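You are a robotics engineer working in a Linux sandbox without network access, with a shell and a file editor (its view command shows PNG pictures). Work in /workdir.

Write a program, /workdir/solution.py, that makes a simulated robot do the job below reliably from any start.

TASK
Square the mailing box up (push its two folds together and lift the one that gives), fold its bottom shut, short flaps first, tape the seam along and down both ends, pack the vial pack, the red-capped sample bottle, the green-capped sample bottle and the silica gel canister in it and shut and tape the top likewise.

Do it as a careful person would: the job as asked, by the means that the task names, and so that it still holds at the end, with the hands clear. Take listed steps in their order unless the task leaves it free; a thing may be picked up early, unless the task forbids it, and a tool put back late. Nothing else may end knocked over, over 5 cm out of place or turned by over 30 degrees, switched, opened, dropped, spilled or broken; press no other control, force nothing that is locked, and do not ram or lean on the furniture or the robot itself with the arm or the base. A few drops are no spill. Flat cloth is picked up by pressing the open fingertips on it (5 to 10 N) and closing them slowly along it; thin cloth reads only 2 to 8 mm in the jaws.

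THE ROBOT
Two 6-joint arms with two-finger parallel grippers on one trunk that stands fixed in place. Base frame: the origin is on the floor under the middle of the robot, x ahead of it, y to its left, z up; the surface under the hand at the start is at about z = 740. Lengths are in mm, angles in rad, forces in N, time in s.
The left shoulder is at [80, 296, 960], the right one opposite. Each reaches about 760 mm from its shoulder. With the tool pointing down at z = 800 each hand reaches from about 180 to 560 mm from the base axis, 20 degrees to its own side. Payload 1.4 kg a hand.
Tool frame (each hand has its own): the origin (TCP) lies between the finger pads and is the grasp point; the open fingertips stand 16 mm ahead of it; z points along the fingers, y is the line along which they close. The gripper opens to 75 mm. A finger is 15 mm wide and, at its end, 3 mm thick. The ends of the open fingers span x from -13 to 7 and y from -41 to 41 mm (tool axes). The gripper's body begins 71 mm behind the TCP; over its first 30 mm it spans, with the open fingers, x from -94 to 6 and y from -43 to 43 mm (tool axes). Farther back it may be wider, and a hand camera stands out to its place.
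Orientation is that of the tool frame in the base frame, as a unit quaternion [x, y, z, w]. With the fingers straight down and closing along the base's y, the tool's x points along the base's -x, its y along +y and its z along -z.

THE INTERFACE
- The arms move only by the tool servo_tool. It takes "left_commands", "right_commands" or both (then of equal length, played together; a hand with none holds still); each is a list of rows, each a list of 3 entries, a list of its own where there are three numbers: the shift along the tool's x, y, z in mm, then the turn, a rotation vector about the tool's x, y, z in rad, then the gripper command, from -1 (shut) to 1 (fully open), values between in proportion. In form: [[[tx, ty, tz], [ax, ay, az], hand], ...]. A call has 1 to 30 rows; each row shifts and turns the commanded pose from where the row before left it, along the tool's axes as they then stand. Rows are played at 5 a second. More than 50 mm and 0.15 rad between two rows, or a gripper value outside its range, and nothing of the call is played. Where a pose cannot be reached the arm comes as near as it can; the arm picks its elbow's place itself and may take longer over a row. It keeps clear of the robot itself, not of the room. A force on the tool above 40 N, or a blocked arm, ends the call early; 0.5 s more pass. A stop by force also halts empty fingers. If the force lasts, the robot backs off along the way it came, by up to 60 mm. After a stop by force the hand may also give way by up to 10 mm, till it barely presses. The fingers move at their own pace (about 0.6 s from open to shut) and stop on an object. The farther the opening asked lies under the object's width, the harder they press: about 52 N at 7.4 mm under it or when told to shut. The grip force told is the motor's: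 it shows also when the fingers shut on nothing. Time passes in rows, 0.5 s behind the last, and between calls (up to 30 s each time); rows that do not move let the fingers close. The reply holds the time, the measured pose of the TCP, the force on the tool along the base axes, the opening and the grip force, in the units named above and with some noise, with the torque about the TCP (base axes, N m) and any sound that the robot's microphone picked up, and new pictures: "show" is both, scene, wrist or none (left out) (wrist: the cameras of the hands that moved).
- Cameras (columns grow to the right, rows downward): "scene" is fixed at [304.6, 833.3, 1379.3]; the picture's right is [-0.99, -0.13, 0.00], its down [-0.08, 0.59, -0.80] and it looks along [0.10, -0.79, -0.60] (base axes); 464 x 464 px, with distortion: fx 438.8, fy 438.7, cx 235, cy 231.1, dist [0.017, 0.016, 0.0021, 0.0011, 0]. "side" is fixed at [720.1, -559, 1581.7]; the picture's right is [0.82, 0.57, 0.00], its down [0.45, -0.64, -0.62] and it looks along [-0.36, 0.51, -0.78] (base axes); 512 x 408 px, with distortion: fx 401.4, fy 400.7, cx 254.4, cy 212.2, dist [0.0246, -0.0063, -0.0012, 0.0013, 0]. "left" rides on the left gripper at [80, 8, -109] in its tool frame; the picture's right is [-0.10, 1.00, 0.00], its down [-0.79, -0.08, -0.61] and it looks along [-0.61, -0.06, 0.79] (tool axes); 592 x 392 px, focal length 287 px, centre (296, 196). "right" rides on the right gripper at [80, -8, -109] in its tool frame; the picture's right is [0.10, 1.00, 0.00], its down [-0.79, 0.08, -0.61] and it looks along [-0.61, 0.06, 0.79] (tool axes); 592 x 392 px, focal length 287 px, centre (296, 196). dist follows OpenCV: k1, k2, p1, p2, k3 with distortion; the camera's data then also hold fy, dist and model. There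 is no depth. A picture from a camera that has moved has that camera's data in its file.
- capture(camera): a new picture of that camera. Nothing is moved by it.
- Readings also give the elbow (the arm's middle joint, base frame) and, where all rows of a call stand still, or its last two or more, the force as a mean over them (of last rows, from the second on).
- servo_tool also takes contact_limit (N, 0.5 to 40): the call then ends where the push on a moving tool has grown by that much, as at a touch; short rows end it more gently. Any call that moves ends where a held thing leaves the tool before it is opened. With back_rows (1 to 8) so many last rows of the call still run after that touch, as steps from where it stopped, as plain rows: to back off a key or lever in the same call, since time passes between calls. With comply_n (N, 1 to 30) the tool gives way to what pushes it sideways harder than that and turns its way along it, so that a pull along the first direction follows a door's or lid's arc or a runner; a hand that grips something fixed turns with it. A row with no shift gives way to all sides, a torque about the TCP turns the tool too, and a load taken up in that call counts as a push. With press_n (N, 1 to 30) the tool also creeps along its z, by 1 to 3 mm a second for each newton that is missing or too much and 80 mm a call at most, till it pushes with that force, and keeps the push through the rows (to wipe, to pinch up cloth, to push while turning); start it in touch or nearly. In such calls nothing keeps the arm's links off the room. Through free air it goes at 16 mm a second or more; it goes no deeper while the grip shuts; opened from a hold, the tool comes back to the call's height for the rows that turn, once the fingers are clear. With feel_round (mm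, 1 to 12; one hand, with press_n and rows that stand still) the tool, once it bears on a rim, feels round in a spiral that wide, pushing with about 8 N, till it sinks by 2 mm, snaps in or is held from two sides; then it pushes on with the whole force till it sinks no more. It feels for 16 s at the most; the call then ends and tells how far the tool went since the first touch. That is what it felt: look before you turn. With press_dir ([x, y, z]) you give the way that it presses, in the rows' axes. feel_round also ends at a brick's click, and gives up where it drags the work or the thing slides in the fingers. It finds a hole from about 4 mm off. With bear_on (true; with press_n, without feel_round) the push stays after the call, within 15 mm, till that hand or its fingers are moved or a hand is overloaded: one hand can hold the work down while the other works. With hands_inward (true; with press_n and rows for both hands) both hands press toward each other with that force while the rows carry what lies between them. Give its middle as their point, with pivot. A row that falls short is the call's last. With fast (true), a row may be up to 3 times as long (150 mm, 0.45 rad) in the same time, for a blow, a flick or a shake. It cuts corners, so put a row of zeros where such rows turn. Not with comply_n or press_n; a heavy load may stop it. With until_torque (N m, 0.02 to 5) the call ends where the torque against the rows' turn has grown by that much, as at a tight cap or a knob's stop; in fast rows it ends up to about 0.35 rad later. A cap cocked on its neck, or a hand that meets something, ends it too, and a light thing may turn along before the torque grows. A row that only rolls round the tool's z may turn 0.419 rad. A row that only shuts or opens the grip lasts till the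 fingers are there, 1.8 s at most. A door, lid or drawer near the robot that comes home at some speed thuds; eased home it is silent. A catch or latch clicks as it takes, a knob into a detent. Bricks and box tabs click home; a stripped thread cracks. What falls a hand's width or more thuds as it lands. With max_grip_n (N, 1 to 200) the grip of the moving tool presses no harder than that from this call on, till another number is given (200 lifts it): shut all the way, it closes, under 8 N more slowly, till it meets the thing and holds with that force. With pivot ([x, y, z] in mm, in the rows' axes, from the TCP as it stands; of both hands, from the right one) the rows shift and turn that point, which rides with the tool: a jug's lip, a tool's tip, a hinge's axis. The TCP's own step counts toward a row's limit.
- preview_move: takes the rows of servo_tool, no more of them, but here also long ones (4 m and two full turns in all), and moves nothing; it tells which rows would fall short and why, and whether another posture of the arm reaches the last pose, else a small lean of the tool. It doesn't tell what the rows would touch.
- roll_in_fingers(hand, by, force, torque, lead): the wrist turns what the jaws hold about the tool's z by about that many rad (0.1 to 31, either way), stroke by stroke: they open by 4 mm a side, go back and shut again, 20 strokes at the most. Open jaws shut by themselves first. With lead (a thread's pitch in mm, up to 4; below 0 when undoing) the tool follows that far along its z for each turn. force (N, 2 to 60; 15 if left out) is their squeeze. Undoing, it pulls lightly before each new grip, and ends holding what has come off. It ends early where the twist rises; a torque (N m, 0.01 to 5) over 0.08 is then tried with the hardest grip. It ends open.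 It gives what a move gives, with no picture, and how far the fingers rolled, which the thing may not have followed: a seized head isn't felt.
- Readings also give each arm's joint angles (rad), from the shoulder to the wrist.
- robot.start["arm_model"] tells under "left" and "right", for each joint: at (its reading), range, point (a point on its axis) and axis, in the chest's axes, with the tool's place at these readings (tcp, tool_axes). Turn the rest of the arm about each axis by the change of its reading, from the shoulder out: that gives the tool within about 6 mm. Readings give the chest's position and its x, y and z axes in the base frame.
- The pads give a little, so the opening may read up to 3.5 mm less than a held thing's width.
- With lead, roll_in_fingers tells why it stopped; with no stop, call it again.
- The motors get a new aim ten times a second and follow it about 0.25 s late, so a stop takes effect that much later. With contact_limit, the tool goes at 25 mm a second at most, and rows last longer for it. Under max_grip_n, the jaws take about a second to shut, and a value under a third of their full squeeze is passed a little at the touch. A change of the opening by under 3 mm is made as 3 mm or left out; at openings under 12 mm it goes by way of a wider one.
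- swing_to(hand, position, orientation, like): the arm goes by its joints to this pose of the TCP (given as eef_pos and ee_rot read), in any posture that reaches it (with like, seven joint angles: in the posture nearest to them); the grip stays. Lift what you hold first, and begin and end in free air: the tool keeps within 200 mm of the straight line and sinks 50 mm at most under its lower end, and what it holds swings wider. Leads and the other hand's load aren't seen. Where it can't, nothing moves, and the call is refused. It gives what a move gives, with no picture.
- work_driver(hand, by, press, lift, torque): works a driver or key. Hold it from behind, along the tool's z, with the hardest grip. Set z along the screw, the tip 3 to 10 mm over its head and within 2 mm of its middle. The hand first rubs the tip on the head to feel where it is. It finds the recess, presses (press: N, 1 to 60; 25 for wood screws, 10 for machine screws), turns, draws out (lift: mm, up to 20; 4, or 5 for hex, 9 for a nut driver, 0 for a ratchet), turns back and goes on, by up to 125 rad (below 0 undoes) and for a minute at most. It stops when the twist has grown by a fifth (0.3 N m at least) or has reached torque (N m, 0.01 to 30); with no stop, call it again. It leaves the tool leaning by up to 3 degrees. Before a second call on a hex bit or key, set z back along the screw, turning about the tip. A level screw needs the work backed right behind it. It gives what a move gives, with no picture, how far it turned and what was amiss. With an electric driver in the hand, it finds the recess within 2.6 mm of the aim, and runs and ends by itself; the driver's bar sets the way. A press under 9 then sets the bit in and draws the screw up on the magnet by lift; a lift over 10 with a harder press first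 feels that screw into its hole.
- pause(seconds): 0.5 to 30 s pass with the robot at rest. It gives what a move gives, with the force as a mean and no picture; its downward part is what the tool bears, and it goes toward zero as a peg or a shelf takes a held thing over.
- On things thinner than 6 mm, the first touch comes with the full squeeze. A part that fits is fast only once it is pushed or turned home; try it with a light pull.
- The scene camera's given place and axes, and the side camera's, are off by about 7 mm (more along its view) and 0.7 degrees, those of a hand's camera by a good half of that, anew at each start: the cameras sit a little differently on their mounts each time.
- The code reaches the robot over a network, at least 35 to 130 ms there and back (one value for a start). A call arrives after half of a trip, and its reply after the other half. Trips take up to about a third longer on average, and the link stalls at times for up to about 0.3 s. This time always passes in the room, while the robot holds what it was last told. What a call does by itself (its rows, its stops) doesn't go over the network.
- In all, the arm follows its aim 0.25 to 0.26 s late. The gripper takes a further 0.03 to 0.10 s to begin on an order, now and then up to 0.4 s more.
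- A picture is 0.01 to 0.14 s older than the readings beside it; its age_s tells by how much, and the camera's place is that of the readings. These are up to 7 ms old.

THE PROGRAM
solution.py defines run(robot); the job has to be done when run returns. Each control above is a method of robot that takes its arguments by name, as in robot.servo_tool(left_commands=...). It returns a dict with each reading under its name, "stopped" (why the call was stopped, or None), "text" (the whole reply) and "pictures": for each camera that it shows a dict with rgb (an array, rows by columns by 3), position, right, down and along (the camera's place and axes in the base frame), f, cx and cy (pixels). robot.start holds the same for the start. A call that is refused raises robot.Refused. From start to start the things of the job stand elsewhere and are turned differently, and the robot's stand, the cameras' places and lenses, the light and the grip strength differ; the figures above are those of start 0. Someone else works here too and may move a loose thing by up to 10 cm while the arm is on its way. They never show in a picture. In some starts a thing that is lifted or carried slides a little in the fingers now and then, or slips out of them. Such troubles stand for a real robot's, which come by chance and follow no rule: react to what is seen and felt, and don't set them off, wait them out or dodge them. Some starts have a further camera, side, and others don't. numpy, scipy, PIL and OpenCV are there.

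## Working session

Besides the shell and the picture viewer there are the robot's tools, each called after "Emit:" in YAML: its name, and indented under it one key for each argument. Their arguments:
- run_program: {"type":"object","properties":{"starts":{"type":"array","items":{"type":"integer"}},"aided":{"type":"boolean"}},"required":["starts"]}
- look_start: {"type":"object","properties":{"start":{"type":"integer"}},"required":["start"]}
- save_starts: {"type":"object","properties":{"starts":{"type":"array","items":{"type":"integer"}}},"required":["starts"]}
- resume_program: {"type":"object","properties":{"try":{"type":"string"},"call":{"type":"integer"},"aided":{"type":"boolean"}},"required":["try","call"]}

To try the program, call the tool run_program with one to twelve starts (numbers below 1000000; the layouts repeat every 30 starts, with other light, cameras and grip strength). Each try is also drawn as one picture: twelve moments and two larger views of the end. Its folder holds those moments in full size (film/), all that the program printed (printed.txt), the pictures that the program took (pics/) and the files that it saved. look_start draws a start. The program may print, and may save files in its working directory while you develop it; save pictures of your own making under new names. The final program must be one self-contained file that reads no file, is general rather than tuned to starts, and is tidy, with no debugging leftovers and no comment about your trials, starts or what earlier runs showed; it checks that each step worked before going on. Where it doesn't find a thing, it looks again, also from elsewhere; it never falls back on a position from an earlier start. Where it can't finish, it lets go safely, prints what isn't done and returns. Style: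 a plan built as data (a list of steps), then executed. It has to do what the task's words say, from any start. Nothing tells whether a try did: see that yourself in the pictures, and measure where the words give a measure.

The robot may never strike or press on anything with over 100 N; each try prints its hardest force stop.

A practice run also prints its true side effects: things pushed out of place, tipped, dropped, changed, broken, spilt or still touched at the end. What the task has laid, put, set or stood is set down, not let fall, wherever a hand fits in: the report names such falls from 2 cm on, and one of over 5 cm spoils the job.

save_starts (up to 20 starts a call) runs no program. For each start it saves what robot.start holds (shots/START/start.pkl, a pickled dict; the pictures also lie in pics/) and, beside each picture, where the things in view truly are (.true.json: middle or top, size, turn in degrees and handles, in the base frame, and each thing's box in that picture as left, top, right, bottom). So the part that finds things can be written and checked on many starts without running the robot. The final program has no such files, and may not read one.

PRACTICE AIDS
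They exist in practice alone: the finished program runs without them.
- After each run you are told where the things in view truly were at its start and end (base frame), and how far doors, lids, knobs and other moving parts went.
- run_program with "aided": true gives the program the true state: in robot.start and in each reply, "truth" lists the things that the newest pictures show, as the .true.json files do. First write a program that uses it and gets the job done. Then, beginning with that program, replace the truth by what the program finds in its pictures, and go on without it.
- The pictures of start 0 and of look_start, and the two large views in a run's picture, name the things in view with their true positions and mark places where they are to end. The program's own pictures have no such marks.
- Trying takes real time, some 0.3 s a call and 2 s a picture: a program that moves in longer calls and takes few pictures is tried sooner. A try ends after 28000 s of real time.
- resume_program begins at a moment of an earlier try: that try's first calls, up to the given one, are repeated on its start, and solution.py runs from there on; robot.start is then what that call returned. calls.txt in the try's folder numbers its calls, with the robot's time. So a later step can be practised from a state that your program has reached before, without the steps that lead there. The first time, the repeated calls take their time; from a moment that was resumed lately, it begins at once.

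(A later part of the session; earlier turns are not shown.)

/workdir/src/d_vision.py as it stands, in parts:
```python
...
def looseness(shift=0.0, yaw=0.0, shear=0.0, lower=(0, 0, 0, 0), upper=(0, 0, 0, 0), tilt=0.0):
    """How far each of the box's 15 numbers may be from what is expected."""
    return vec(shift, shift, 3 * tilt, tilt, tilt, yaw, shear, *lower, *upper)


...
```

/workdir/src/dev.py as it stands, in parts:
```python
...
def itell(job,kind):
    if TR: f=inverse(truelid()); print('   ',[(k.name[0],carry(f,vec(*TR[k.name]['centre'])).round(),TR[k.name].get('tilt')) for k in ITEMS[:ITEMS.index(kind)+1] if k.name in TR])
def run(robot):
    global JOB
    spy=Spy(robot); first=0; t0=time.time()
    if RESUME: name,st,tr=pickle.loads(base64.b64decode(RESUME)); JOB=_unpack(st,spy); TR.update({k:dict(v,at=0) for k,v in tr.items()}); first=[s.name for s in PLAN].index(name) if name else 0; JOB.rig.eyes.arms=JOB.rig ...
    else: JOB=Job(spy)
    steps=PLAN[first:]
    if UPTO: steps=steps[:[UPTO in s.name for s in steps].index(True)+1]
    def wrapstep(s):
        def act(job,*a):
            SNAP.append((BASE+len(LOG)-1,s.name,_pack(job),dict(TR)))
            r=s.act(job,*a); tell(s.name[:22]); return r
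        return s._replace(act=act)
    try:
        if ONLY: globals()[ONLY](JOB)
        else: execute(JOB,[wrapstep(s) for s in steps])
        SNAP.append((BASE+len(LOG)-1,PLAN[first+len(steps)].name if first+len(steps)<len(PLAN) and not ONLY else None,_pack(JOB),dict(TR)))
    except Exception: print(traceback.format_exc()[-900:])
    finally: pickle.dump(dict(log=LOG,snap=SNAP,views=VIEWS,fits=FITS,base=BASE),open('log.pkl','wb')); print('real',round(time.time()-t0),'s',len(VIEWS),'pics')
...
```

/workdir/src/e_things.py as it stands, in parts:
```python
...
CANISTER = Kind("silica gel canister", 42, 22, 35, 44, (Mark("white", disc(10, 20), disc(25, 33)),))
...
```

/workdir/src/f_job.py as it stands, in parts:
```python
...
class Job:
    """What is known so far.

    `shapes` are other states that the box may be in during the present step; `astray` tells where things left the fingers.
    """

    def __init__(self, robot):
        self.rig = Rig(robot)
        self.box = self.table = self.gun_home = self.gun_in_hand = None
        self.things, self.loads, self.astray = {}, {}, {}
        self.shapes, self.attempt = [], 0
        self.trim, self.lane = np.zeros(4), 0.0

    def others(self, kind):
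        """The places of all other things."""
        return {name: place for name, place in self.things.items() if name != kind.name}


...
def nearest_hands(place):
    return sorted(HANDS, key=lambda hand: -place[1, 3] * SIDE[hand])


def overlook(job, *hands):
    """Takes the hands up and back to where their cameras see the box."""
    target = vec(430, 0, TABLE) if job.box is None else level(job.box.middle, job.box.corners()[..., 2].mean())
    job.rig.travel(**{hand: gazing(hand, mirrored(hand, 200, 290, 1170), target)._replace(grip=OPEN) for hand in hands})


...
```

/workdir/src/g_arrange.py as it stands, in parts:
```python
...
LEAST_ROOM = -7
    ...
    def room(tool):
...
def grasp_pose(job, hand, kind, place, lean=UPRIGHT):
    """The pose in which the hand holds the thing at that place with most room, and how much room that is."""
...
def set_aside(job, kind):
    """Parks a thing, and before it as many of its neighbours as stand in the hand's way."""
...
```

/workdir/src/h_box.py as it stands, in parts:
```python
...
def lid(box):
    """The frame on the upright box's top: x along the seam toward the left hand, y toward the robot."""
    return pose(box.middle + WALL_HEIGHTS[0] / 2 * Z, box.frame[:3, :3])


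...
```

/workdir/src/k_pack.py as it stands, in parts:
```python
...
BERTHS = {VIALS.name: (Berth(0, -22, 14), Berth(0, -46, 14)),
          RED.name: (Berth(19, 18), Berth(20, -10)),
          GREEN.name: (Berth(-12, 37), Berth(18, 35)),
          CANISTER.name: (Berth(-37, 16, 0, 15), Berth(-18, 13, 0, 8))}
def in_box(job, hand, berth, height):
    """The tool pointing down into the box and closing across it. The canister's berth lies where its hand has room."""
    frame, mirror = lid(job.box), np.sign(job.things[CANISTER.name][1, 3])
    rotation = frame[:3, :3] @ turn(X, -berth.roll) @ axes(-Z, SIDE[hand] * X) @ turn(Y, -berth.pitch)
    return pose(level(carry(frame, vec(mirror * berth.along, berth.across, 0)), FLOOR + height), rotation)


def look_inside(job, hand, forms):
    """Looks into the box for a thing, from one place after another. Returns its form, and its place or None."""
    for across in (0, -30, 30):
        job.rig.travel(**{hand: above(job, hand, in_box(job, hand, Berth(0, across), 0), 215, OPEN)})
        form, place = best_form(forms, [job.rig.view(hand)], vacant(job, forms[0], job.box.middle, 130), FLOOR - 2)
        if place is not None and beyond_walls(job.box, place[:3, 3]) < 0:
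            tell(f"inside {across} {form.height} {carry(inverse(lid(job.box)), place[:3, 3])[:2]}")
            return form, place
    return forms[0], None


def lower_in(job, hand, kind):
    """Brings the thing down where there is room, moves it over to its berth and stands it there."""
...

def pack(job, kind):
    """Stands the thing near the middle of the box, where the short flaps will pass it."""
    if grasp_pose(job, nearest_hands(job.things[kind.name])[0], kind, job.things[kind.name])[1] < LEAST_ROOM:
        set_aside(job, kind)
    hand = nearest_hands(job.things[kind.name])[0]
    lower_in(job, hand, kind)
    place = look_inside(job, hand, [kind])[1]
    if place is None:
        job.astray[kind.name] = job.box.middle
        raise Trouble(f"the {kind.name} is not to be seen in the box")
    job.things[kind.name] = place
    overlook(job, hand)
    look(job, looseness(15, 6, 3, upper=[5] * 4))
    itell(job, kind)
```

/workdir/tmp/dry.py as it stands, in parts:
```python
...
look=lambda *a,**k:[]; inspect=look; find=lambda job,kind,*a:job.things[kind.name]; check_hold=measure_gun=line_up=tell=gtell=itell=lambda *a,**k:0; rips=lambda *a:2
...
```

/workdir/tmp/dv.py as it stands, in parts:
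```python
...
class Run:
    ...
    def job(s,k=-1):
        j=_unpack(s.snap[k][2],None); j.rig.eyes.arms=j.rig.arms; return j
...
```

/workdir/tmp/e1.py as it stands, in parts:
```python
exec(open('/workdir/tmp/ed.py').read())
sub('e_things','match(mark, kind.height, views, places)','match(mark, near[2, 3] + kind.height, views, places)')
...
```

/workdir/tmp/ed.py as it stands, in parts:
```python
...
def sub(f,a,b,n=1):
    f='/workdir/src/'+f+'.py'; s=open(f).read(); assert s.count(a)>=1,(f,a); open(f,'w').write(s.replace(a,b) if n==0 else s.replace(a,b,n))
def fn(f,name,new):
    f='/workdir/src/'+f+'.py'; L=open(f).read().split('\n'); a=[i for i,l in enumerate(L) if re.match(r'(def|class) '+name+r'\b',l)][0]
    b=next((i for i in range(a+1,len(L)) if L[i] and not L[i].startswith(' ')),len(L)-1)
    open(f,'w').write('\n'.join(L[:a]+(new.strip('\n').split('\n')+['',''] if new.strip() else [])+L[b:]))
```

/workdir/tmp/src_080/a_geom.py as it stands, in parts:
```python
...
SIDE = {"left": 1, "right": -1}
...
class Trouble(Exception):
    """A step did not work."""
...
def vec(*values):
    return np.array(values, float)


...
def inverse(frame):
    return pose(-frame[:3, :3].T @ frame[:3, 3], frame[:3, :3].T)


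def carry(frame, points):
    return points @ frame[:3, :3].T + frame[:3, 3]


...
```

```bash
cd /workdir; cat src/j_tape.py; cat tmp/dv.py; cat tmp/dry.py; cat tmp/q3.py; cat tmp/ends.py
```

```text
# ---------------------------------------------------------------- the tape gun

HANDLE, ROLLER, GUN_MIDDLE = vec(-100, -24.5, 29), vec(106.5, -58, 31), vec(-15, -12.5, 24)
GUN_WEIGHT = 4.6
TAPING_GRASP = pose(HANDLE + 3 * X, axes(-Z, X))
ROLL_RIMS = ((55.0, 1), (39.5, -1))
HALFWAY = pose(vec(450, -450, 1080), turn(Z, 20) @ turn(Y, -60) @ DOWN)


def gun_pose(job):
    return job.rig.tool("right") @ job.gun_in_hand


def bearing_gun(job, gun, force=NONE):
    """The goal that has the gun in that pose, bears its weight and pushes with its roller."""
    roller, weight = carry(gun, ROLLER), GUN_WEIGHT * Z
    return Goal(gun @ inverse(job.gun_in_hand), None, force + weight, roller, cross(carry(gun, GUN_MIDDLE) - roller, weight) / 1000)


def gun_above(job, place, height):
    return bearing_gun(job, above(job, "right", place @ inverse(job.gun_in_hand), height).tool @ job.gun_in_hand)


def measure_gun(job, on_table=False):
    """Fits the rims of the roll of tape to the hand's own picture. On the table the gun lies level; in the air it may tilt."""
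    rig, view = job.rig, job.rig.view("right")
    gun, ways = gun_pose(job), np.array([heading(angle) for angle in range(110, 251, 2)])
    rims = np.vstack([ways * radius + GUN.height * Z for radius, _ in ROLL_RIMS])
    outward = np.vstack([ways * sign for _, sign in ROLL_RIMS])
    freedoms = np.eye(6)[[0, 1, 2 if on_table else 4]]
    if on_table:
        gun = gun @ pose(HANDLE) @ pose(NONE, turn(Y, np.degrees(gun[2, 0]))) @ pose(-HANDLE)

    def moved(twist):
        return gun @ pose(HANDLE) @ nudge(twist) @ pose(-HANDLE)

    for reach in (60, 40, 20, 10, 5, 4):
        pixels = view.project(carry(gun, rims))
        normals = view.project(carry(gun, rims + outward)) - pixels
        normals /= np.linalg.norm(normals, axis=1, keepdims=True)
        offsets = view.find_edges(pixels, normals, reach)
        found = np.isfinite(offsets) & (pixels[:, 1] > 5)
        if found.sum() < 25:
            raise Trouble("the gun does not sit in the hand as it should")
        rates = np.array([((view.project(carry(moved(f * 0.01), rims)) - pixels) * normals).sum(1) / 0.01 for f in freedoms]).T
        gun = moved(np.linalg.lstsq(rates[found], offsets[found], rcond=None)[0] @ freedoms)
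    job.gun_in_hand = inverse(rig.tool("right")) @ gun


def take_gun(job, grasp):
    rig = job.rig
    tool = take(job, "right", GUN, lambda place: place @ grasp, HARD)
    job.gun_in_hand = inverse(rig.tool("right")) @ shifted(rig.tool("right") @ inverse(grasp), (tool[2, 3] - rig.point("right")[2]) * Z)
    if grasp is TAPING_GRASP:
        measure_gun(job, on_table=True)
    rig.held = np.c_[carry(job.gun_in_hand, GUN_BALLS[:, :3]), GUN_BALLS[:, 3]]
    rig.move(pace=12, right=[gun_above(job, job.things[GUN.name], height) for height in (25, 100)])


def lay_gun(job, place):
    rig = job.rig
    rig.travel(pace=25, right=gun_above(job, place, 100))
    check_hold(job, "right", GUN)
    rig.move(pace=15, right=gun_above(job, place, 30))
    rig.settle(right=gun_above(job, place, 14))
    tool = place @ inverse(job.gun_in_hand)
    rig.move(pace=6, hold=1, right=[bearing_gun(job, place), Goal(tool)])
    release(job, "right", 38)
    job.things[GUN.name], job.gun_in_hand, rig.held = place, None, rig.held[:0]
    rig.move(pace=20, right=[above(job, "right", tool, 50), above(job, "right", tool, 150)])


def move_gun(job, target):
    """Carries the gun to the target and sees that it lies there."""
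    rig = job.rig
    grasps = [pose(HANDLE - 5 * X, turn(Y, -lean) @ DOWN) for lean in (0, 10, 20, 30, 40)]
    take_gun(job, max(grasps, key=lambda g: min(6, *[rig.slack("right", Goal(p @ g)) for p in (job.things[GUN.name], target)])))
    if job.gun_home is None:
        job.gun_home = job.things[GUN.name]
    lay_gun(job, target)
    rig.set_grip("right", OPEN)
    job.things[GUN.name] = find(job, GUN, [rig.view("right")], target[:3, 3])
    miss = gap_between(target, job.things[GUN.name])
    tell(f"gun miss {miss}")
    if norm(miss[:3]) > 25 or norm(miss[3:]) > 12:
        raise Trouble("the gun does not lie where it should")


def lay_gun_ready(job):
    """Lays the gun where the hand can take it the way round that taping needs."""
    move_gun(job, GUN_REST)


def put_gun_back(job):
    move_gun(job, job.gun_home)
    overlook(job, *HANDS)


# ---------------------------------------------------------------- taping
# Places are in the axes of the box's top. The tape runs up the far end (-x), along the seam and down the near end.

TAPE_DRAG, TAPE_CONTRAST = 1.5, 0.12
FAR_END = ((-62, -40, 2), (-62, -40, 4.5), (-46, -40, 4.5), (-30, -40, 4.5), (-14, -40, 4))
FIRST_HALF = ((-108, -32, 5), (-95, -22, 7), (-78, -12, 8), (-60, -5, 9))
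SECOND_HALF = ((-30, 0, 8), (0, 5, 8), (30, 10, 8), (58, 10, 8), (82, 15, 8), (100, 35, 7), (108, 55, 6), (112, 68, 4))
NEAR_END = ((12, 74, 3), (16, 74, 5.5), (27, 74, 5.5), (38, 74, 5.5), (51, 62, 5.5), (64, 62, 5.5))


def roll_to(job, point, lean, force=NONE, pace=8):
    """Leads the gun's roller to a point on the line of the seam, and returns where on that line it got to."""
    frame, attitude = lid(job.box), axes(Y, -X * sin(lean) - Z * cos(lean))
    gun = frame @ pose(point + (job.lane + job.trim[0]) * Y, turn(job.trim[1:]) @ attitude) @ pose(-ROLLER)
    goal = bearing_gun(job, gun, frame[:3, :3] @ force)
    if pace:
        job.rig.move(pace=pace, swing=3.5 * pace / 8, hold=2, right=goal)
    else:
        job.rig.travel(pace=30, right=goal)
    reached = inverse(frame) @ gun_pose(job)
    roller, most = carry(reached, ROLLER), vec(25, 8, 8, 8)
    job.trim = np.clip(job.trim - 0.5 * np.r_[roller[1] - job.lane, rotvec(reached[:3, :3] @ attitude.T)], -most, most)
    gtell(job, (point[0], point[2], lean, force[0], force[2]), roller)
    return roller * (X + Z)


def roll_along(job, at, normal, stages):
    """Rolls over one face, through stages (place, lean, push). Each push is counted from where the roller was found to bear."""
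    ahead = cross(Y, normal)
    for place, lean, push in stages:
        at = roll_to(job, place * ahead + (at @ normal) * normal, lean, TAPE_DRAG * ahead - push * normal)
    return at


def round_edge(job, at, normal, lean, push):
    """Creeps on until the roller sinks in beyond the face's edge."""
    ahead = cross(Y, normal)
    for creep in range(8, 56, 4):
        now = roll_to(job, at + creep * ahead, lean, TAPE_DRAG * ahead - push * normal)
        if (at - now) @ normal > 8:
            return now
    raise Trouble("the roller does not get round the edge")


def rips(job):
    """How often the tape has been heard to come off the roll since it last parted."""
    return " ".join(job.rig.heard).split("snap")[-1].count("rip")


def line_up(job):
    """Sights along the seam with the hand that holds the flaps, and moves the gun's lane so that the roller lies on it."""
    view, frame = job.rig.view("left"), lid(job.box)
    roller, across = carry(inverse(frame) @ gun_pose(job), ROLLER), np.arange(-50, 50.1, 0.5)

    def profiles(image, places):
        return view.sample(image, view.project(carry(frame, places[:, None] + across[:, None] * Y)))

    places = np.linspace(vec(-70, 0, 2), vec(20, 0, 2), 19)
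    red = profiles(view.colour[..., 0], places)
    darkness = (cv2.blur(red, (15, 1)) - red) * (np.abs(across) < 17)

    def evidence(line):
        offsets = line[0] + line[1] * places[:, 0]
        return sum(np.interp(offset, across, row) for offset, row in zip(offsets, darkness)) - (offsets ** 2).mean() - 2e4 * line[1] ** 2

    middle, slope = max(((m, s) for m in np.arange(-14, 14.1, 0.5) for s in np.arange(-0.06, 0.061, 0.005)), key=evidence)
    orange = profiles(view.tape(), np.linspace(vec(roller[0], 0, roller[2] - 8), vec(roller[0], 0, roller[2] + 22), 16)).mean(0)
    window = np.convolve(orange - 0.3, np.ones(96), "same")
    if window.max() < 15:
        raise Trouble("the roller is not in sight")
    job.lane = roller[1] - across[window > window.max() - 0.5].mean() + middle + slope * -LONG / 2
    tell(f"lane {job.lane:.1f} seam {middle} {slope:.3f} roller {across[window > window.max() - 0.5].mean():.1f} {window.max():.0f}")


def seam_hold(job, along, force, up=0.0, lean=28):
    """The left hand's open fingers hold both long flaps down."""
    return on_box(job, vec(along, 0, 2 + up), axes(-X * sin(lean) - Z * cos(lean), X), vec(7, 0, 16), OPEN, -force * Z)


def edge_hold(job, force, up=0.0):
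    """The left hand's shut fingers hold the box down beside the tape's lane."""
    way = heading(-50)
    return on_box(job, vec(95, -68, 2 + up), axes(-way * sin(45) - Z * cos(45), -way), vec(-7, 0, 16), SHUT, -force * Z)


def tape_contrast(views, frame, place, normal):
    """How much a place on the seam's line differs in colour from the card beside it; None where no view shows it."""
    points, contrasts = carry(frame, place + vec(-12, 12, -46, 46)[:, None] * Y), []
    for view in views:
        if view.sees(points).all() and unit(view.frame[:3, 3] - points[0]) @ frame[:3, :3] @ normal > 0.2:
            red, green, blue = view.sample(view.colour, view.project(points)).T + 3
            contrasts.append(norm(np.log([red / blue, red / green]) @ vec(1, 1, -1, -1)) / 2)
    return max(contrasts, default=None)


def check_tape(job):
    """Looks at the seam and the near end. On the far end, which no hand can face, the tape was heard to take."""
    overlook(job, "right")
    job.rig.travel(left=gazing("left", vec(220, 220, 1130), carry(lid(job.box), vec(70, 0, -50))))
    views, frame = inspect(job, looseness(15, 8, 5, upper=(8, 0, 8, 0))), lid(job.box)
    if job.box.flaps[1, [FAR, NEAR]].min() < 70:
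        raise Trouble("the flaps have sprung open")
    job.box = with_flaps(job.box, {FAR: 90, NEAR: 90})
    for name, normal, places in (("seam", Z, np.linspace(vec(-105, 0, 2), vec(105, 0, 2), 15)),
                                 ("near end", X, np.linspace(vec(123, 0, -14), vec(123, 0, -32), 3))):
        contrasts = [tape_contrast(views, frame, place, normal) for place in places]
        tell(f"{name} {[c and round(float(c), 2) for c in contrasts]}")
        if sum(contrast is not None and contrast < TAPE_CONTRAST for contrast in contrasts) > 1:
            raise Trouble(f"there is no tape on the {name}")


def tape_seam(job):
    rig = job.rig
    job.shapes += [with_flaps(job.box, {FAR: far, NEAR: near}) for far in (50, 90) for near in (50, 90)]
    if rig.slack("right", Goal(job.things[GUN.name] @ TAPING_GRASP)) < 3:
        lay_gun_ready(job)
    take_gun(job, TAPING_GRASP)
    rig.travel(pace=25, right=bearing_gun(job, HALFWAY @ job.gun_in_hand))
    rig.travel(left=seam_hold(job, 145, 0, 85, 40))
    rig.move(left=seam_hold(job, 45, 0, 75, 40))
    for up, force in ((30, 3), (10, 6), (0, 12), (0, 16)):
        rig.move(pace=8, hold=1, left=seam_hold(job, 45, force, up))
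    job.box, job.trim, job.lane = with_flaps(job.box, {FAR: 90, NEAR: 90}), np.zeros(4), 0.0
    tell("held")
    roll_to(job, vec(-185, 0, 30), -35, pace=0)
    measure_gun(job)
    roll_to(job, vec(-165, 0, 4), -40)
    line_up(job)
    for extra in (0, 1.5, 3):
        roll_to(job, vec(-162, 0, -62), -40, pace=16)
        roll_to(job, vec(-152, 0, -62), -40)
        rig.heard.clear()
        at = roll_along(job, vec(-136, 0, 0), -X, np.array(FAR_END) + vec(0, 0, extra))
        if rips(job) >= 2:
            break
        roll_to(job, vec(-160, 0, -14), -40)
    else:
        raise Trouble("the tape does not take on the far end")
    at = roll_along(job, round_edge(job, at, -X, -38, 3), Z, FIRST_HALF)
    rig.move(pace=12, left=[seam_hold(job, 45, 0), seam_hold(job, 65, 0, 45)])
    rig.travel(left=edge_hold(job, 0, 45))
    rig.move(pace=12, left=edge_hold(job, 0, 10))
    for force in (8, 16):
        rig.move(pace=10, hold=1, left=edge_hold(job, force))
    at = roll_along(job, at, Z, SECOND_HALF)
    at = roll_along(job, round_edge(job, at, Z, 72, 3.5), X, NEAR_END)
    rig.heard.clear()
    for lean in (50, 40, 34, 28, 20):
        at = roll_along(job, at, X, [(62, lean, 4)])
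        if "".join(rig.heard).endswith("snap"):
            break
    roll_to(job, vec(170, 0, -60), 25)
    roll_to(job, vec(175, 0, 50), 15, pace=16)
    roll_to(job, vec(0, 0, 90), 0, pace=24)
    rig.move(pace=15, left=[edge_hold(job, 0), edge_hold(job, 0, 90)])
    rig.travel(pace=25, right=bearing_gun(job, HALFWAY @ job.gun_in_hand))
    overlook(job, "left")
    measure_gun(job)
    lay_gun(job, GUN_REST)
    check_tape(job)


import pickle,json,glob,sys,time,os
for f in sorted(glob.glob('/workdir/src/?_*.py'))+['/workdir/src/dev.py']: exec(compile(open(f).read(),f,'exec'))
arms={h:Arm(h) for h in HANDS}
def rd(st,h): return pose(st[h+'_eef_pos'],Rotation.from_quat(st[h+'_ee_rot']).as_matrix())
def mkview(st,n,pic):
    balls=np.vstack([arms[h].balls(rd(st,h),st[h+'_width']) for h in HANDS if h!=n])
    v=View(n,pic,rd(st,n) if n in HANDS else None,balls)
    if n in HANDS: v.hide_gripper(st[n+'_width'])
    return v
def shot(s):
    st=pickle.load(open(f'/workdir/shots/{s}/start.pkl','rb')); T={}
    for f in glob.glob(f'/workdir/shots/{s}/pics/*.true.json'):
        for t in json.load(open(f))['things']: T[t['name'].replace('mailing box ','')]=t
    return st,T,[mkview(st,n,p) for n,p in st['pictures'].items()]
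def rundir(r):
    r,*s=str(r).split(':'); return glob.glob(f'/workdir/runs/{int(r):03d}_'+(f'start{s[0]}' if s else '*'))[0]
class Run:
    def __init__(s,r):
        s.d=rundir(r); s.__dict__.update(pickle.load(open(s.d+'/log.pkl','rb'))); s.V={v[0]:v for v in s.views}
        fs=sorted(f for f in glob.glob(s.d+'/pics/*.png') if '/000_' not in f); fs=fs[len(fs)-len(s.views):]; s.files=dict(zip(s.V,fs))
    def view(s,no,cal=True):
        _,name,reading,w,balls,err=s.V[no]; f=s.files[no]; assert name in f,(f,name); c=json.load(open(f[:-4]+'.json')); c['rgb']=cv2.imread(f)[...,::-1].copy()
        v=View(name,c,reading,balls); v.no=no
        if name in HANDS: v.hide_gripper(w)
        if cal: E=Eyes({h:Arm(h) for h in HANDS}); E.errors=err; v.frame=E.camera(v)
        return v
    def truth(s,upto=10**9):
        T={}
        for e in s.log[:upto-s.base+1]:
            for t in e[1].get('truth') or []: T[t['name'].replace('mailing box ','')]=t
        return T
    def job(s,k=-1):
        j=_unpack(s.snap[k][2],None); j.rig.eyes.arms=j.rig.arms; return j
def draw(v,box,k=2):
    im=cv2.resize(v.rgb,None,fx=k,fy=k,interpolation=cv2.INTER_CUBIC)
    c=box.corners() if isinstance(box,Box) else box; m,n,e=v.rim(c)
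    if len(m):
        px=v.project(m@c.reshape(-1,3)); o=v.find_edges(px,n,3)
        for p,x in zip(px,o): cv2.circle(im,tuple(((p+.5)*k-.5).round().astype(int)),max(1,k//2+1),(0,255,0) if abs(x)<1 else (255,255,0) if abs(x)<3 else (255,0,0),-1)
    return im
def mont(ims,cols,sc=1,out='/workdir/tmp/m.png'):
    h=max(i.shape[0] for i in ims); w=max(i.shape[1] for i in ims); W=np.zeros((h*((len(ims)+cols-1)//cols),w*cols,3),np.uint8)
    for k,i in enumerate(ims): W[k//cols*h:k//cols*h+i.shape[0],k%cols*w:k%cols*w+i.shape[1]]=i
    cv2.imwrite(out,cv2.resize(W,None,fx=sc,fy=sc,interpolation=cv2.INTER_AREA)[...,::-1])
def trueflat(T):
    m=T.get('mailing box')
    if m: return flat_box(vec(*m['centre'])+85*heading(m['yaw']),m['yaw'])
    k=T.get('back wall') or T['left wall']; a=azimuth(vec(*k['axis']))+90; return flat_box(vec(*k['centre'])+(-85 if 'back wall' in T else 120)*heading(a),a)
def clearance(a,b): return (np.linalg.norm(a[:,None,:3]-b[None,:,:3],axis=2)-a[:,None,3]-b[None,:,3]).min()
def ortho(v,c,yaw,z,W=120,H=120,s=2):
    a,b=np.meshgrid(np.arange(W*s)/s-W/2,H/2-np.arange(H*s)/s); P=level(c,z)+a[...,None]*heading(yaw)+b[...,None]*heading(yaw+90)
    return v.sample(v.rgb,v.project(P)).copy()
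def gridon(im,s=2,step=20):
    H,W=im.shape[:2]
    for x in range(-400,401,step):
        for y in range(-400,401,step): cv2.circle(im,(int(W/2+x*s),int(H/2+y*s)),2 if x==y==0 else 1,(0,255,0),-1)
    return im
print=builtins.print
exec(open('/workdir/tmp/dv.py').read())
REP=[]; WAY=[]; STEP=None
def setp(rig,h,T):
    O=rig.arms[h].order(T); rig.reply[h+'_eef_pos']=O[:3,3]; rig.reply[h+'_ee_rot']=Rotation.from_matrix(O[:3,:3]).as_quat()
def shelf(B):
    d=np.maximum(np.abs(B[:,:3]-vec(20,0,820))-vec(140,440,20),0); return (np.linalg.norm(d,axis=1)-B[:,3]).min()
def note(rig,cmd,ln,f=1):
    A=dict(rig.aim); A.update(cmd)
    B={h:arms[h].balls(A[h],(rig.grip[h]+1)*37.5) for h in HANDS}
    if f==1: WAY.append((ln,A))
    for h,o in cmd.items():
        sl=arms[h].slack(o); col=(np.hypot(*(B[h][-34:,:2]-arms[h].base[:2]).T)-B[h][-34:,3]).min()
        REP.append((ln,h,sl.min(),int(sl.argmin()),clearance(B['left'],B['right']),col,shelf(B[h][13:])))
def line():
    f=sys._getframe(2); x=''
    while f.f_code.co_name in('settle','move','roll_to','overlook','travel','mv','tv','<lambda>','roll_along'):
        if f.f_code.co_name=='roll_to': x=f"({f.f_locals['point'][0]:.0f},{f.f_locals['point'][2]:.0f},{f.f_locals['lean']:.0f})"
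        f=f.f_back
    return f"{f.f_code.co_name[:12]}{x or ':'+str(f.f_lineno)}"
def mv(rig,pace=25,swing=7,hold=0,options=None,**goals):
    P={h:[g] if isinstance(g,Goal) else g for h,g in goals.items()}; ln=line()
    for i in range(max(map(len,P.values()))):
        G={h:p[min(i,len(p)-1)] for h,p in P.items()}; O={h:rig.order(h,g) for h,g in G.items()}
        for h,g in G.items():
            if g.grip is not None: rig.grip[h]=g.grip
            setp(rig,h,g.tool)
        for f in(.5,1): note(rig,{h:blend(rig.aim[h],O[h],f) for h in G},ln,0)
        rig.aim.update({h:arms[h].reachable(o) for h,o in O.items()}); WAY.append((ln,dict(rig.aim)))
def tv(rig,pace=40,**goals):
    ln=line(); Q={h:(arms[h].solve(rig.aim[h])[0],arms[h].solve(arms[h].reachable(rig.order(h,g)))[0]) for h,g in goals.items()}
    for f in np.linspace(0,1,5)[1:]: note(rig,{h:arms[h].tool(Q[h][0]+(Q[h][1]-Q[h][0])*f) for h in goals},ln)
    for h,g in goals.items(): rig.aim[h]=arms[h].tool(Q[h][1]); setp(rig,h,g.tool); rig.grip[h]=rig.grip[h] if g.grip is None else g.grip
def pl(rig,paths,*a,**k):
    for h,p in paths.items(): setp(rig,h,rig.arms[h].true_pose(p[-1][0])); rig.aim[h]=p[-1][0]
Rig.move=mv; Rig.travel=tv; Rig.settle=lambda s,**g:mv(s,**g); Rig.play=pl; Rig.pause=lambda s,t:0; Rig.view=lambda s,n:None; Rig.width=lambda s,h:3
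Rig.set_grip=lambda s,h,g,**k:s.grip.__setitem__(h,g)
refine=lambda kind,v,place,t=0:(1,place); Rig.settle=lambda s,*a,**g:mv(s,**g); Rig.move_on=lambda s,h,a,b,p:mv(s,**{h:Goal(b)})
look=lambda *a,**k:[]; inspect=look; find=lambda job,kind,*a:job.things[kind.name]; check_hold=measure_gun=line_up=tell=gtell=itell=lambda *a,**k:0; rips=lambda *a:2
spot=lambda kind,v,reg:(1,pose(level(Chart.XY[reg].mean(0)))); stands_up=lambda *a:False
def round_edge(job,at,normal,lean,push):
    ahead=cross(Y,normal)
    for c in ((8,16) if normal[2]==0 else (20,35)): roll_to(job,at+c*ahead-(c>30)*18*Z,lean,TAPE_DRAG*ahead-push*normal)
    return vec(-111,0,12) if normal[2]==0 else vec(136,0,-12)
def job_at(run,part):
    R=Run(run); k=[i for i,x in enumerate(R.snap) if x[1] and part in x[1]][0]; j=R.job(k); j.__dict__.update({k:v for k,v in dict(packed=set(),loads={},shapes=[]).items() if k not in j.__dict__}); return j
def dry(j,steps,show=True,lims=(1,10,110,15)):
    out={}
    for st in steps:
        REP.clear()
        try: st.act(j,*st.arguments)
        except Trouble as e: print('  TROUBLE',e)
        bad={}
        for ln,h,sl,k,cl,col,sf in REP:
            for key,val,lim in ((f'{ln}{h[0]} j{k+1}',sl,lims[0]),(f'{ln} arms',cl,lims[1]),(f'{ln}{h[0]} col',col,lims[2]),(f'{ln}{h[0]} shelf',sf,lims[3])):
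                if val<lim: bad[key]=min(bad.get(key,999),round(val))
        if show: print(st.name,bad)
        out[st.name]=bad
    return out
if __name__=='__main__':
    j=job_at(sys.argv[1],sys.argv[2]); dry(j,PLAN[[sys.argv[2] in s.name for s in PLAN].index(True):])
__name__='x'
exec(open('/workdir/tmp/dry.py').read())
refine0=refine
Rig.settle=lambda s,*a,**g:mv(s,**g); Rig.move_on=lambda s,h,a,b,p:mv(s,**{h:Goal(b)})
refine=lambda kind,v,place,t=0:(1,place)
for r in sys.argv[1:]:
    R=Run(r); j=R.job(1); j.packed=set(); j.attempt=0; o=r; j.table=np.load(f'tmp/table_{r}.npy'); T=R.truth(R.snap[1][0])
    for k in ITEMS[1:]: j.things[k.name]=pose(level(vec(*T[k.name]['centre']),TABLE))
    first=dict(j.things); t0=time.process_time()
    for k in ITEMS:
        o+=f" {k.name[0]}{j.things[k.name][:2,3].round()}"
        try: make_room(j,k)
        except Trouble as e: o+=f' !!{e}'
        o+=(f">{j.things[k.name][:2,3].round()}" if norm(j.things[k.name][:2,3]-first[k.name][:2,3])>1 else '')
    j.box=upright_box(PACKING_PLACE,109,np.array([[90.]*4,[0.]*4])); j.things[GUN.name]=GUN_REST; o+=' rooms'
    for k in ITEMS: o+=f" {grasp_pose(j,nearest_hands(j.things[k.name])[0],k,j.things[k.name])[1]:.0f}"; j.packed.add(k.name)
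    print(o.replace('. ',' ').replace('.]',']'),f'{time.process_time()-t0:.1f}s')
exec(open('/workdir/tmp/dv.py').read())
def face(v,frame,s):
    a,b=np.meshgrid(np.linspace(-85,85,102),np.linspace(0,-101,61)); P=carry(frame,np.stack([np.full_like(a,s*123),a*s,b],-1))
    n=frame[:3,0]*s; c=P.mean((0,1)); q=unit(v.frame[:3,3]-c)@n*v.sees(P[::10,::10].reshape(-1,3)).mean()**3
    im=v.sample(v.rgb,v.project(P)).astype(float); return q,np.clip(im*170/max(np.percentile(im[...,0],70),20),0,255).astype(np.uint8)
def top(v,frame):
    a,b=np.meshgrid(np.linspace(-125,125,102),np.linspace(85,-85,61)); P=carry(frame,np.stack([a,b,2+0*a],-1)); c=P.mean((0,1))
    return unit(v.frame[:3,3]-c)[2]*v.sees(P[::10,::10].reshape(-1,3)).mean()**3,v.sample(v.rgb,v.project(P))
ims=[]
for r in sys.argv[1:]:
    R=Run(r); names=[s[1] for s in R.snap]; row=[]
    for after,until in (('tip it onto its side','stand it on its bottom'),('put the tape gun back',None)):
        if after not in names: row+=[np.zeros((61,102,3),np.uint8)]*3; continue
        k=names.index(after); j=R.job(k); n0=R.snap[k][0]; fr=lid(j.box)
        ns=[n for n in R.V if n0-8<=n<=(n0 if until else 10**9)]; vs=[R.view(n) for n in ns]
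        if not until:
            v=R.view([n for n in R.V if R.V[n][1]=='scene'][0],False); v.frame=j.rig.eyes.camera(v); v.rgb=cv2.imread(sorted(glob.glob(R.d+'/film/*.png'))[-1])[...,::-1].copy(); v.balls=v.balls[:1]*0+vec(0,0,0,1)
            if v.rgb.shape[:2]==v.free.shape: vs.append(v)
        c=[max((face(v,fr,s) for v in vs),key=lambda x:x[0]) for s in (-1,1)]; t=max((top(v,fr) for v in vs),key=lambda x:x[0])
        row+=[c[0][1]*(c[0][0]>.08),t[1],c[1][1]*(c[1][0]>.08)]
    # the bottom's tape seen after the box has been turned over
    if 'top: fold the short flaps' in names:
        a=names.index('pack the vial pack'); b=names.index('top: fold the short flaps'); fr=lid(R.job(b).box); vs=[R.view(n) for n in R.V if R.snap[a][0]-3<=n<=R.snap[b][0]]
        row+=[max((face(v,fr,s) for v in vs),key=lambda x:x[0])[1] for s in (-1,1)]
    im=np.hstack([np.pad(x,((2,2),(2,2),(0,0))) for x in row]).astype(np.uint8).copy(); cv2.putText(im,r,(3,12),0,.4,(0,255,0)); ims.append(im)
mont(ims,1,1.3)
```

```bash
cd /workdir; ls tmp/table_* | wc -l; ls tmp/table_*; cat tmp/t4.py; cat runs/080_start59/dev.txt | head -60; sed -n 40,70p runs/080_start59/calls.txt | cut -c1-150
```

```text
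21
tmp/table_77:0.npy
tmp/table_77:14.npy
tmp/table_77:17.npy
tmp/table_77:25.npy
tmp/table_77:3.npy
tmp/table_77:9.npy
tmp/table_78:31.npy
tmp/table_78:32.npy
tmp/table_78:34.npy
tmp/table_78:35.npy
tmp/table_79:36.npy
tmp/table_79:38.npy
tmp/table_79:48.npy
tmp/table_79:49.npy
tmp/table_79:50.npy
tmp/table_79:51.npy
tmp/table_79:53.npy
tmp/table_79:54.npy
tmp/table_79:56.npy
tmp/table_79:57.npy
tmp/table_79:59.npy
exec(open('/workdir/tmp/dv.py').read())
R=Run('80:59'); j=R.job(2); j.astray={}
for ns in ([67],[69],[72],[74],[67,69,72]):
    vs=[R.view(n) for n in ns]
    for f in (RED,FALLEN[RED.name]):
        t=time.time(); fit,p=spot(f,vs,vacant(j,RED,vec(350,-340,0),240)); print(ns,f.height,round(fit,2),p is not None and (carry(p,vec(-29*(f.height<30),0,0))[:2],round(azimuth(p[:3,0]))),round(time.time()-t,1),end=' | ')
    print()
# how often is there a way up?
kind=FALLEN[RED.name]; j.things={k:v for k,v in j.things.items() if k!=GUN.name}
for c in ((333,-390),(300,-300),(450,-280),(600,-317),(365,-550),(400,-100),(640,-100),(260,-325)):
    o=''; t=time.time()
    for a in range(0,360,30):
        p=pose(vec(*c,740),turn(Z,a))@pose(34*X); j.things[RED.name]=p; tg=parking_place(j,'right',replace(kind,held_at=40),UPRIGHT)
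        w=way_up(j,'right',kind,p,[tg]); w2=w or way_round(j,'right',kind,p,tg)
        o+=f" {w[0]:3.0f}" if w else (f" r{(way_up(j,'right',kind,w2[2],[tg]) or [-99])[0]:2.0f}" if w2 else '  --')
    print(c,tg[:2,3],o,round((time.time()-t)/12,1))
[29 t34] find the box and the t box [465.   5. 828.] az-90 sh2 fl[0. 0. 0. 0.] err[-5.  0.  0.] 0.1 
[32 t54] look 75 1.00 [-0.1 -0.  -0.2] box [465.   5. 828.] az-90 sh2 fl[0. 0. 0. 0.] err[-5.  0.  0.] 0.1 
[34 t55] look 36 1.00 [-0.   0.2  0.1] box [465.   5. 828.] az-90 sh2 fl[0. 0. 0. 0.] err[-5.  0.  0.] 0.1 
[45 t76] make room: vial pack box [465.   5. 828.] az-90 sh2 fl[0. 0. 0. 0.] err[-5.  0.  0.] 0.1 
[48 t80] look 75 0.94 [-3.  2.  0.] box [465.   5. 828.] az-90 sh2 fl[0. 0. 0. 0.] err[-5.  0.  0.] 0.1 
[50 t82] look 36 0.89 [1. 0. 0.] box [465.   5. 828.] az-90 sh2 fl[0. 0. 0. 0.] err[-5.  0.  0.] 0.1 
  !stop 54 stopped in row 6 (right hand): the held thing left the tool; the commanded pose is now the measured one
make room: red-capped sample bottle: a move was cut short (stopped in row 6 (right hand): the held thing left the tool; the commanded pose is now the measured one)
[67 t109] look 75 0.00 [-12. -12.   0.] box [465.   6. 828.] az-90 sh2 fl[-0.  0.  1.  0.] err[-5. -1.  0.] -0.0 
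[72 t114] look 75 0.64 [-5. -1.  0.] box [465.   6. 828.] az-90 sh2 fl[-0.  0.  1.  0.] err[-5. -1.  0.] -0.0 
[74 t116] look 36 0.59 [-4.  2.  0.] box [465.   6. 828.] az-90 sh2 fl[-0.  0.  1.  0.] err[-5. -1.  0.] -0.0 
make room: red-capped sample bottle: the fingers do not hold the red-capped sample bottle
[84 t136] make room: red-capped  box [464.   6. 828.] az-90 sh2 fl[-0.  0. -0.  0.] err[-4. -1.  0.] -0.2 
[87 t142] look 75 0.96 [-1.7  0.7  0. ] box [464.   6. 828.] az-90 sh2 fl[-0.  0. -0.  0.] err[-4. -1.  0.] -0.2 
[89 t143] look 36 0.92 [-0.5  1.   0. ] box [464.   6. 828.] az-90 sh2 fl[-0.  0. -0.  0.] err[-4. -1.  0.] -0.2 
[100 t164] make room: green-cappe box [464.   6. 828.] az-90 sh2 fl[-0.  0. -0.  0.] err[-4. -1.  0.] -0.2 
[103 t169] look 75 1.00 [ 2. -1.  0.] box [464.   6. 828.] az-90 sh2 fl[-0.  0. -0.  0.] err[-4. -1.  0.] -0.2 
[105 t170] look 36 0.98 [-0.3  0.3  0. ] box [464.   6. 828.] az-90 sh2 fl[-0.  0. -0.  0.] err[-4. -1.  0.] -0.2 
[117 t192] make room: silica gel  box [464.   6. 828.] az-90 sh2 fl[-0.  0. -0.  0.] err[-4. -1.  0.] -0.2 
[126 t212] slide the flat box int box [427.   4. 828.] az-90 sh2 fl[0. 0. 0. 0.] err[-5.  1.  0.] 0.5 
[129 t217] look 130 0.78 [-0.5  0.5  0.5] box [427.   4. 828.] az-90 sh2 fl[0. 0. 0. 0.] err[-5.  1.  0.] 0.5 
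[142 t239] gun miss [ 4.6 -7.9  0.   0.   0.  -2.5] box [427.   4. 828.] az-90 sh2 fl[0. 0. 0. 0.] err[-5.  1.  0.] 0.5 
[142 t239] lay the tape gun ready box [427.   4. 828.] az-90 sh2 fl[0. 0. 0. 0.] err[-5.  1.  0.] 0.5 
[146 t250] stop [ -0.9 224.6   0.7] [   2.6 -143.5    9.5] box [427.   4. 828.] az-90 sh2 fl[0. 0. 0. 0.] err[-4. 21.  0.] -0.5 
[151 t258] span -29 box [427.   4. 828.] az-90 sh2 fl[0. 0. 0. 0.] err[-5. 22.  0.] -0.5 lw=41
[157 t278] over box [427.   4. 828.] az-90 sh2 fl[0. 0. 0. 0.] err[-6. 13.  0.] 0.5 lw=135
[163 t286] square the box up box [424.  17. 828.] az-89 sh91 fl[0. 0. 0. 0.] err[-4.  1.  0.] 0.4 lw=91
[173 t330] stand it bottom up box [418. -14. 876.] az110 sh86 fl[-0. -1. -0.  2.] err[-5.  3. -0.] 0.2 lw=86
[186 t352] n10 {'left': 108, 'right': 102} box [418. -14. 876.] az110 sh86 fl[-0. -1. -0.  2.] err[-3. -9. -0.] 2.2 lbf=106 rbf=102 lw=88
[188 t366] reached {'left': 162, 'right': 158} box [418. -14. 876.] az110 sh86 fl[-0. -1. -0.  2.] err[-3. -9. -0.] 2.2 lbf=158 rbf=152 lw=88
[192 t374] bottom: fold the short box [417. -16. 876.] az112 sh88 fl[-1. 92. -1. 92.] err[-6.  2. -0.] -0.4 lbf=98 rbf=97 lw=88
  !stop 202 stopped in row 30 (left hand): the arm was blocked; the commanded pose is now the measured one
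bottom: fold the far long flap: a move was cut short (stopped in row 30 (left hand): the arm was blocked; the commanded pose is now the measured one)
[222 t446] rolled box [ 444. -146.  876.] az115 sh88 fl[40. 92. -1. 92.] err[-8. -0. -0.] -0.9 bbf=82 lbf=96 rbf=92 lw=88
[227 t458] bottom: fold the far l box [ 442. -149.  876.] az114 sh87 fl[47. 92. -1. 92.] err[-6.  2. -0.] -0.2 bbf=48 lbf=96 rbf=92 lw=88
[237 t488] rolled box [ 432. -104.  876.] az129 sh88 fl[48. 92. -1. 92.] err[-8.  1. -0.] 0.2 fbf=82 bbf=48 lbf=96 rbf=92 lw=88
[242 t497] bottom: fold the near  box [ 430. -104.  876.] az129 sh87 fl[47. 92. 47. 92.] err[-5.  2. -0.] 0.0 fbf=48 bbf=48 lbf=96 rbf=92 lw=88
[245 t503] look 130 0.57 [-4.   1.3  1.3] box [ 430. -104.  876.] az129 sh87 fl[47. 92. 47. 92.] err[-5.  2. -0.] 0.0 fbf=48 bbf=48 lbf=96 rbf=92 lw=88
[258 t529] held box [ 430. -104.  876.] az129 sh87 fl[90. 92. 90. 92.] err[-5.  1. -0.] 0.0 fbf=90 bbf=90 lbf=96 rbf=92 lw=88
  -185 30 -35 0 0 [-185.   -0.   32.] [-190.    1.   38.] l-36 sk0 ti-1 
  -165 4 -40 0 0 [-167.   -1.   10.] [-174.    3.   13.] l-40 sk-0 ti0 
[262 t534] lane -3.1 seam -0.5 -0.010 roller 3.2 42 box [ 430. -104.  876.] az129 sh87 fl[90. 92. 90. 92.] err[-5.  1. -0.] 0.0 fbf=90 bbf=90 lbf=96 rbf=92 lw=88
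  -162 -62 -40 0 0 [-164.   -3.  -57.] [-170.   -1.  -53.] l-40 sk-1 ti-0 
  -152 -62 -40 0 0 [-153.   -2.  -63.] [-159.    2.  -59.] l-42 sk-1 ti1 
  -136 -62 -40 2 2 [-130.   -1.  -52.] [-137.    1.  -48.] l-43 sk-1 ti0 
  -130 -62 -40 4 2 [-128.   -3.  -52.] [-137.   -0.  -49.] l-41 sk0 ti-0 r
  -128 -46 -40 4 2 [-128.   -5.  -40.] [-136.   -2.  -37.] l-41 sk1 ti0 r
  -128 -30 -40 4 2 [-128.   -5.  -24.] [-137.   -3.  -21.] l-41 sk1 ti0 
  -128 -14 -40 4 2 [-128.   -5.  -11.] [-137.   -1.   -7.] l-40 sk0 ti0 r
  -128 -3 -38 3 2 [-112.    2.   10.] [-120.    6.   15.] l-41 sk-3 ti-0 r
  -108 10 -32 2 -5 [-111.   -2.    8.] [-117.    1.   13.] l-30 sk1 ti1 
  -95 8 -22 2 -7 [-100.   -6.    7.] [-105.   -1.   13.] l-21 sk-0 ti0 
  -78 7 -12 2 -8 [-69.  -3.   6.] [-71.   1.  15.] l-15 sk-0 ti1 r
  -60 6 -5 2 -9 [-51.  -2.   6.] [-55.   2.  13.] l-6 sk-1 ti1 r
  -30 6 0 2 -8 [-19.  -5.   6.] [-22.  -2.  14.] l-1 sk1 ti0 r
  0 6 5 2 -8 [12. -5.  6.] [ 8. -2. 13.] l5 sk0 ti0 r
  30 6 10 2 -8 [41. -5.  6.] [37. -1. 13.] l10 sk1 ti-0 r
  58 6 10 2 -8 [68. -4.  6.] [64. -1. 13.] l10 sk-0 ti0 r
  82 6 15 2 -8 [92. -2.  7.] [90.  1. 14.] l15 sk0 ti0 r
  100 7 35 2 -7 [112.  -7.   8.] [110.  -2.  13.] l34 sk0 ti-0 r
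40 67.7 s servo_tool
41 69.7 s servo_tool
42 70.8 s servo_tool
43 71.8 s servo_tool
44 73.2 s servo_tool
45 75.6 s servo_tool
46 78.0 s servo_tool
47 80.2 s servo_tool
48 80.3 s capture
49 81.8 s servo_tool
50 81.8 s capture
51 82.8 s servo_tool
52 84.4 s servo_tool
53 87.8 s servo_tool
54 90.6 s servo_tool
55 92.2 s pause
56 93.3 s servo_tool
57 96.6 s servo_tool
58 97.9 s servo_tool
59 100.4 s servo_tool
60 102.2 s servo_tool
61 103.0 s swing_to
62 103.7 s swing_to
63 103.8 s capture
64 104.1 s capture
65 106.6 s servo_tool
66 108.8 s servo_tool
67 108.9 s capture
68 110.2 s servo_tool
69 110.2 s capture
70 112.1 s servo_tool
```

```bash
cd /workdir; cat tmp/ed.py; python3 - <<'E'
exec(open('/workdir/tmp/ed.py').read())
fn('k_pack','pack','''def pack(job, kind):
    """Stands the thing near the middle of the box, where the short flaps will pass it."""
    if not stowed(job, kind):
        if grasp_pose(job, nearest_hands(job.things[kind.name])[0], kind, job.things[kind.name])[1] < LEAST_ROOM:
            set_aside(job, kind)
        hand = nearest_hands(job.things[kind.name])[0]
        lower_in(job, hand, kind)
        place = look_inside(job, hand, [kind])[1]
        if place is None:
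            job.astray[kind.name] = job.box.middle
            raise Trouble(f"the {kind.name} is not to be seen in the box")
        job.things[kind.name] = place
        overlook(job, hand)
    look(job, looseness(15, 6, 3, upper=[5] * 4))
    itell(job, kind)
''')
sub('k_pack','def look_inside(','''def stowed(job, kind):
    """Whether the thing stands at its berth."""
    along, across, _ = carry(inverse(lid(job.box)), job.things[kind.name][:3, 3])
    berth = BERTHS[kind.name][1]
    return np.hypot(along - job.mirror * berth.along, across - berth.across) < 18


def look_inside(''')
sub('k_pack','''    """The tool pointing down into the box and closing across it. The canister's berth lies where its hand has room."""
    frame, mirror = lid(job.box), np.sign(job.things[CANISTER.name][1, 3])
''','''    """The tool pointing down into the box and closing across it."""
    frame = lid(job.box)
''')
sub('k_pack','vec(mirror * berth.along, berth.across, 0)','vec(job.mirror * berth.along, berth.across, 0)')
sub('k_pack','''    if not stowed(job, kind):
''','''    job.mirror = job.mirror or SIDE[nearest_hands(job.things[CANISTER.name])[0]]
    if not stowed(job, kind):
''')
sub('f_job','self.shapes, self.attempt = [], 0','self.shapes, self.attempt, self.mirror = [], 0, 0')
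sub('f_job','''`astray` tells where things left the fingers.
''','''`astray` tells where things left the fingers;
    `mirror` lays the berths in the box out so that the canister's lies where its hand has room.
''')
E
sed -i 's/dict(packed=set(),loads={},shapes=\[\],astray={})/dict(loads={},shapes=[],astray={},mirror=0)/' src/dev.py
sed -i 's/dict(packed=set(),loads={},shapes=\[\])/dict(loads={},shapes=[],astray={},mirror=0)/' tmp/dry.py
sed -i 's/j.packed=set(); j.attempt=0;/j.attempt=0; j.astray={}; j.mirror=0;/; s/; j.packed.add(k.name)/; j.things[k.name]=pose(vec(410,-10,745))/' tmp/q3.py
./bd; python3 tmp/q3.py 77:0 77:14 77:17 77:25 77:3 77:9 78:31 78:32 78:34 78:35 79:36 79:38 79:48 79:49 79:50 79:51 79:53 79:54 79:56 79:57 79:59
```

```text
import re
def sub(f,a,b,n=1):
    f='/workdir/src/'+f+'.py'; s=open(f).read(); assert s.count(a)>=1,(f,a); open(f,'w').write(s.replace(a,b) if n==0 else s.replace(a,b,n))
def fn(f,name,new):
    f='/workdir/src/'+f+'.py'; L=open(f).read().split('\n'); a=[i for i,l in enumerate(L) if re.match(r'(def|class) '+name+r'\b',l)][0]
    b=next((i for i in range(a+1,len(L)) if L[i] and not L[i].startswith(' ')),len(L)-1)
    open(f,'w').write('\n'.join(L[:a]+(new.strip('\n').split('\n')+['',''] if new.strip() else [])+L[b:]))
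77:0 v[355 255]>[395 350] r[ 301 -331]>[ 350 -480] g[554 244]>[355 470] s[598 375]>[470 465] rooms 25 25 25 25 4.8s
77:14 v[404 125]>[400 320] r[ 309 -212]>[ 340 -490] g[490 183]>[525 365] s[ 326 -107]>[ 325 -560] rooms 25 25 24 25 4.5s
77:17 v[348 167]>[395 360] r[ 293 -354]>[ 365 -450] g[342 255]>[280 275] s[578  84]>[525 320] rooms 25 25 25 25 4.8s
77:25 v[425 356] r[ 262 -266]>[ 310 -530] g[409 222]>[355 465] s[514 224]>[305 275] rooms 24 25 25 25 2.9s
77:3 v[283 281]>[400 320] r[ 366 -313]>[ 365 -350] g[546 -62]>[ 275 -425] s[607  71]>[300 415] rooms 25 25 25 25 4.0s
77:9 v[442 312]>[340 495] r[ 315 -251]>[ 280 -585] g[551 281]>[445 405] s[327 369] rooms 25 25 25 25 3.5s
78:31 v[319 254]>[395 320] r[ 351 -193]>[ 365 -350] g[519 242]>[370 445] s[502 385] rooms 25 25 25 25 2.8s
78:32 v[471 316]>[395 370] r[ 349 -330]>[ 335 -365] g[580 234]>[495 470] s[610 133]>[390 475] rooms 25 25 24 25 3.8s
78:34 v[341 293]>[390 380] r[ 374 -332]>[ 365 -350] g[421 239]>[500 460] s[514 322] rooms 25 25 25 25 2.6s
78:35 v[307 256]>[400 320] r[ 260 -325]>[ 340 -350] g[569 166]>[370 445] s[525 257]>[485 430] rooms 25 25 25 25 4.0s
79:36 v[342 399] r[ 452 -242]>[ 335 -500] g[435 372] s[583 292]>[325 545] rooms 24 25 25 25 2.2s
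79:38 v[384 357] r[ 465 -274]>[ 360 -585] g[647 266]>[520 345] s[466 230]>[385 500] rooms 24 25 25 25 2.7s
79:48 v[540 306]>[400 340] r[ 423 -270]>[ 325 -515] g[663 296]>[360 460] s[445 225]>[475 455] rooms 25 25 25 25 2.9s
79:49 v[394 216]>[400 325] r[ 301 -335]>[ 365 -425] g[279 212]>[290 410] s[475 181]>[510 410] rooms 25 25 25 25 4.5s
79:50 v[421 337]>[380 425] r[ 485 -280]>[ 365 -545] g[642 258]>[520 320] s[406 202]>[510 425] rooms 25 25 25 25 4.7s
79:51 v[416 292]>[390 375] r[ 475 -305]>[ 365 -555] g[596 288]>[525 325] s[596 222]>[385 500] rooms 25 25 25 25 5.5s
79:53 v[368 328]>[380 410] r[ 424 -290]>[ 360 -550] g[309 234]>[310 515] s[505 249]>[475 320] rooms 25 25 25 25 5.3s
79:54 v[435 389] r[ 418 -282]>[ 365 -350] g[521 278]>[385 525] s[550 389] rooms 24 25 25 23 3.2s
79:56 v[538 134]>[390 380] r[ 297 -369]>[ 355 -470] g[582  48]>[525 365] s[456 276]>[310 275] rooms 25 25 24 25 5.4s
79:57 v[599 325]>[380 420] r[ 396 -291]>[ 325 -570] g[488 313]>[510 365] s[407 296]>[480 510] rooms 25 25 25 24 5.7s
79:59 v[400 301]>[415 390] r[ 348 -343]>[ 365 -350] g[304 200]>[380 470] s[517 288]>[525 365] rooms 20 25 25 24 5.4s
```

```bash
cd /workdir; ./bd upto="lay the tape gun ready"
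```

```text
(no output)
```

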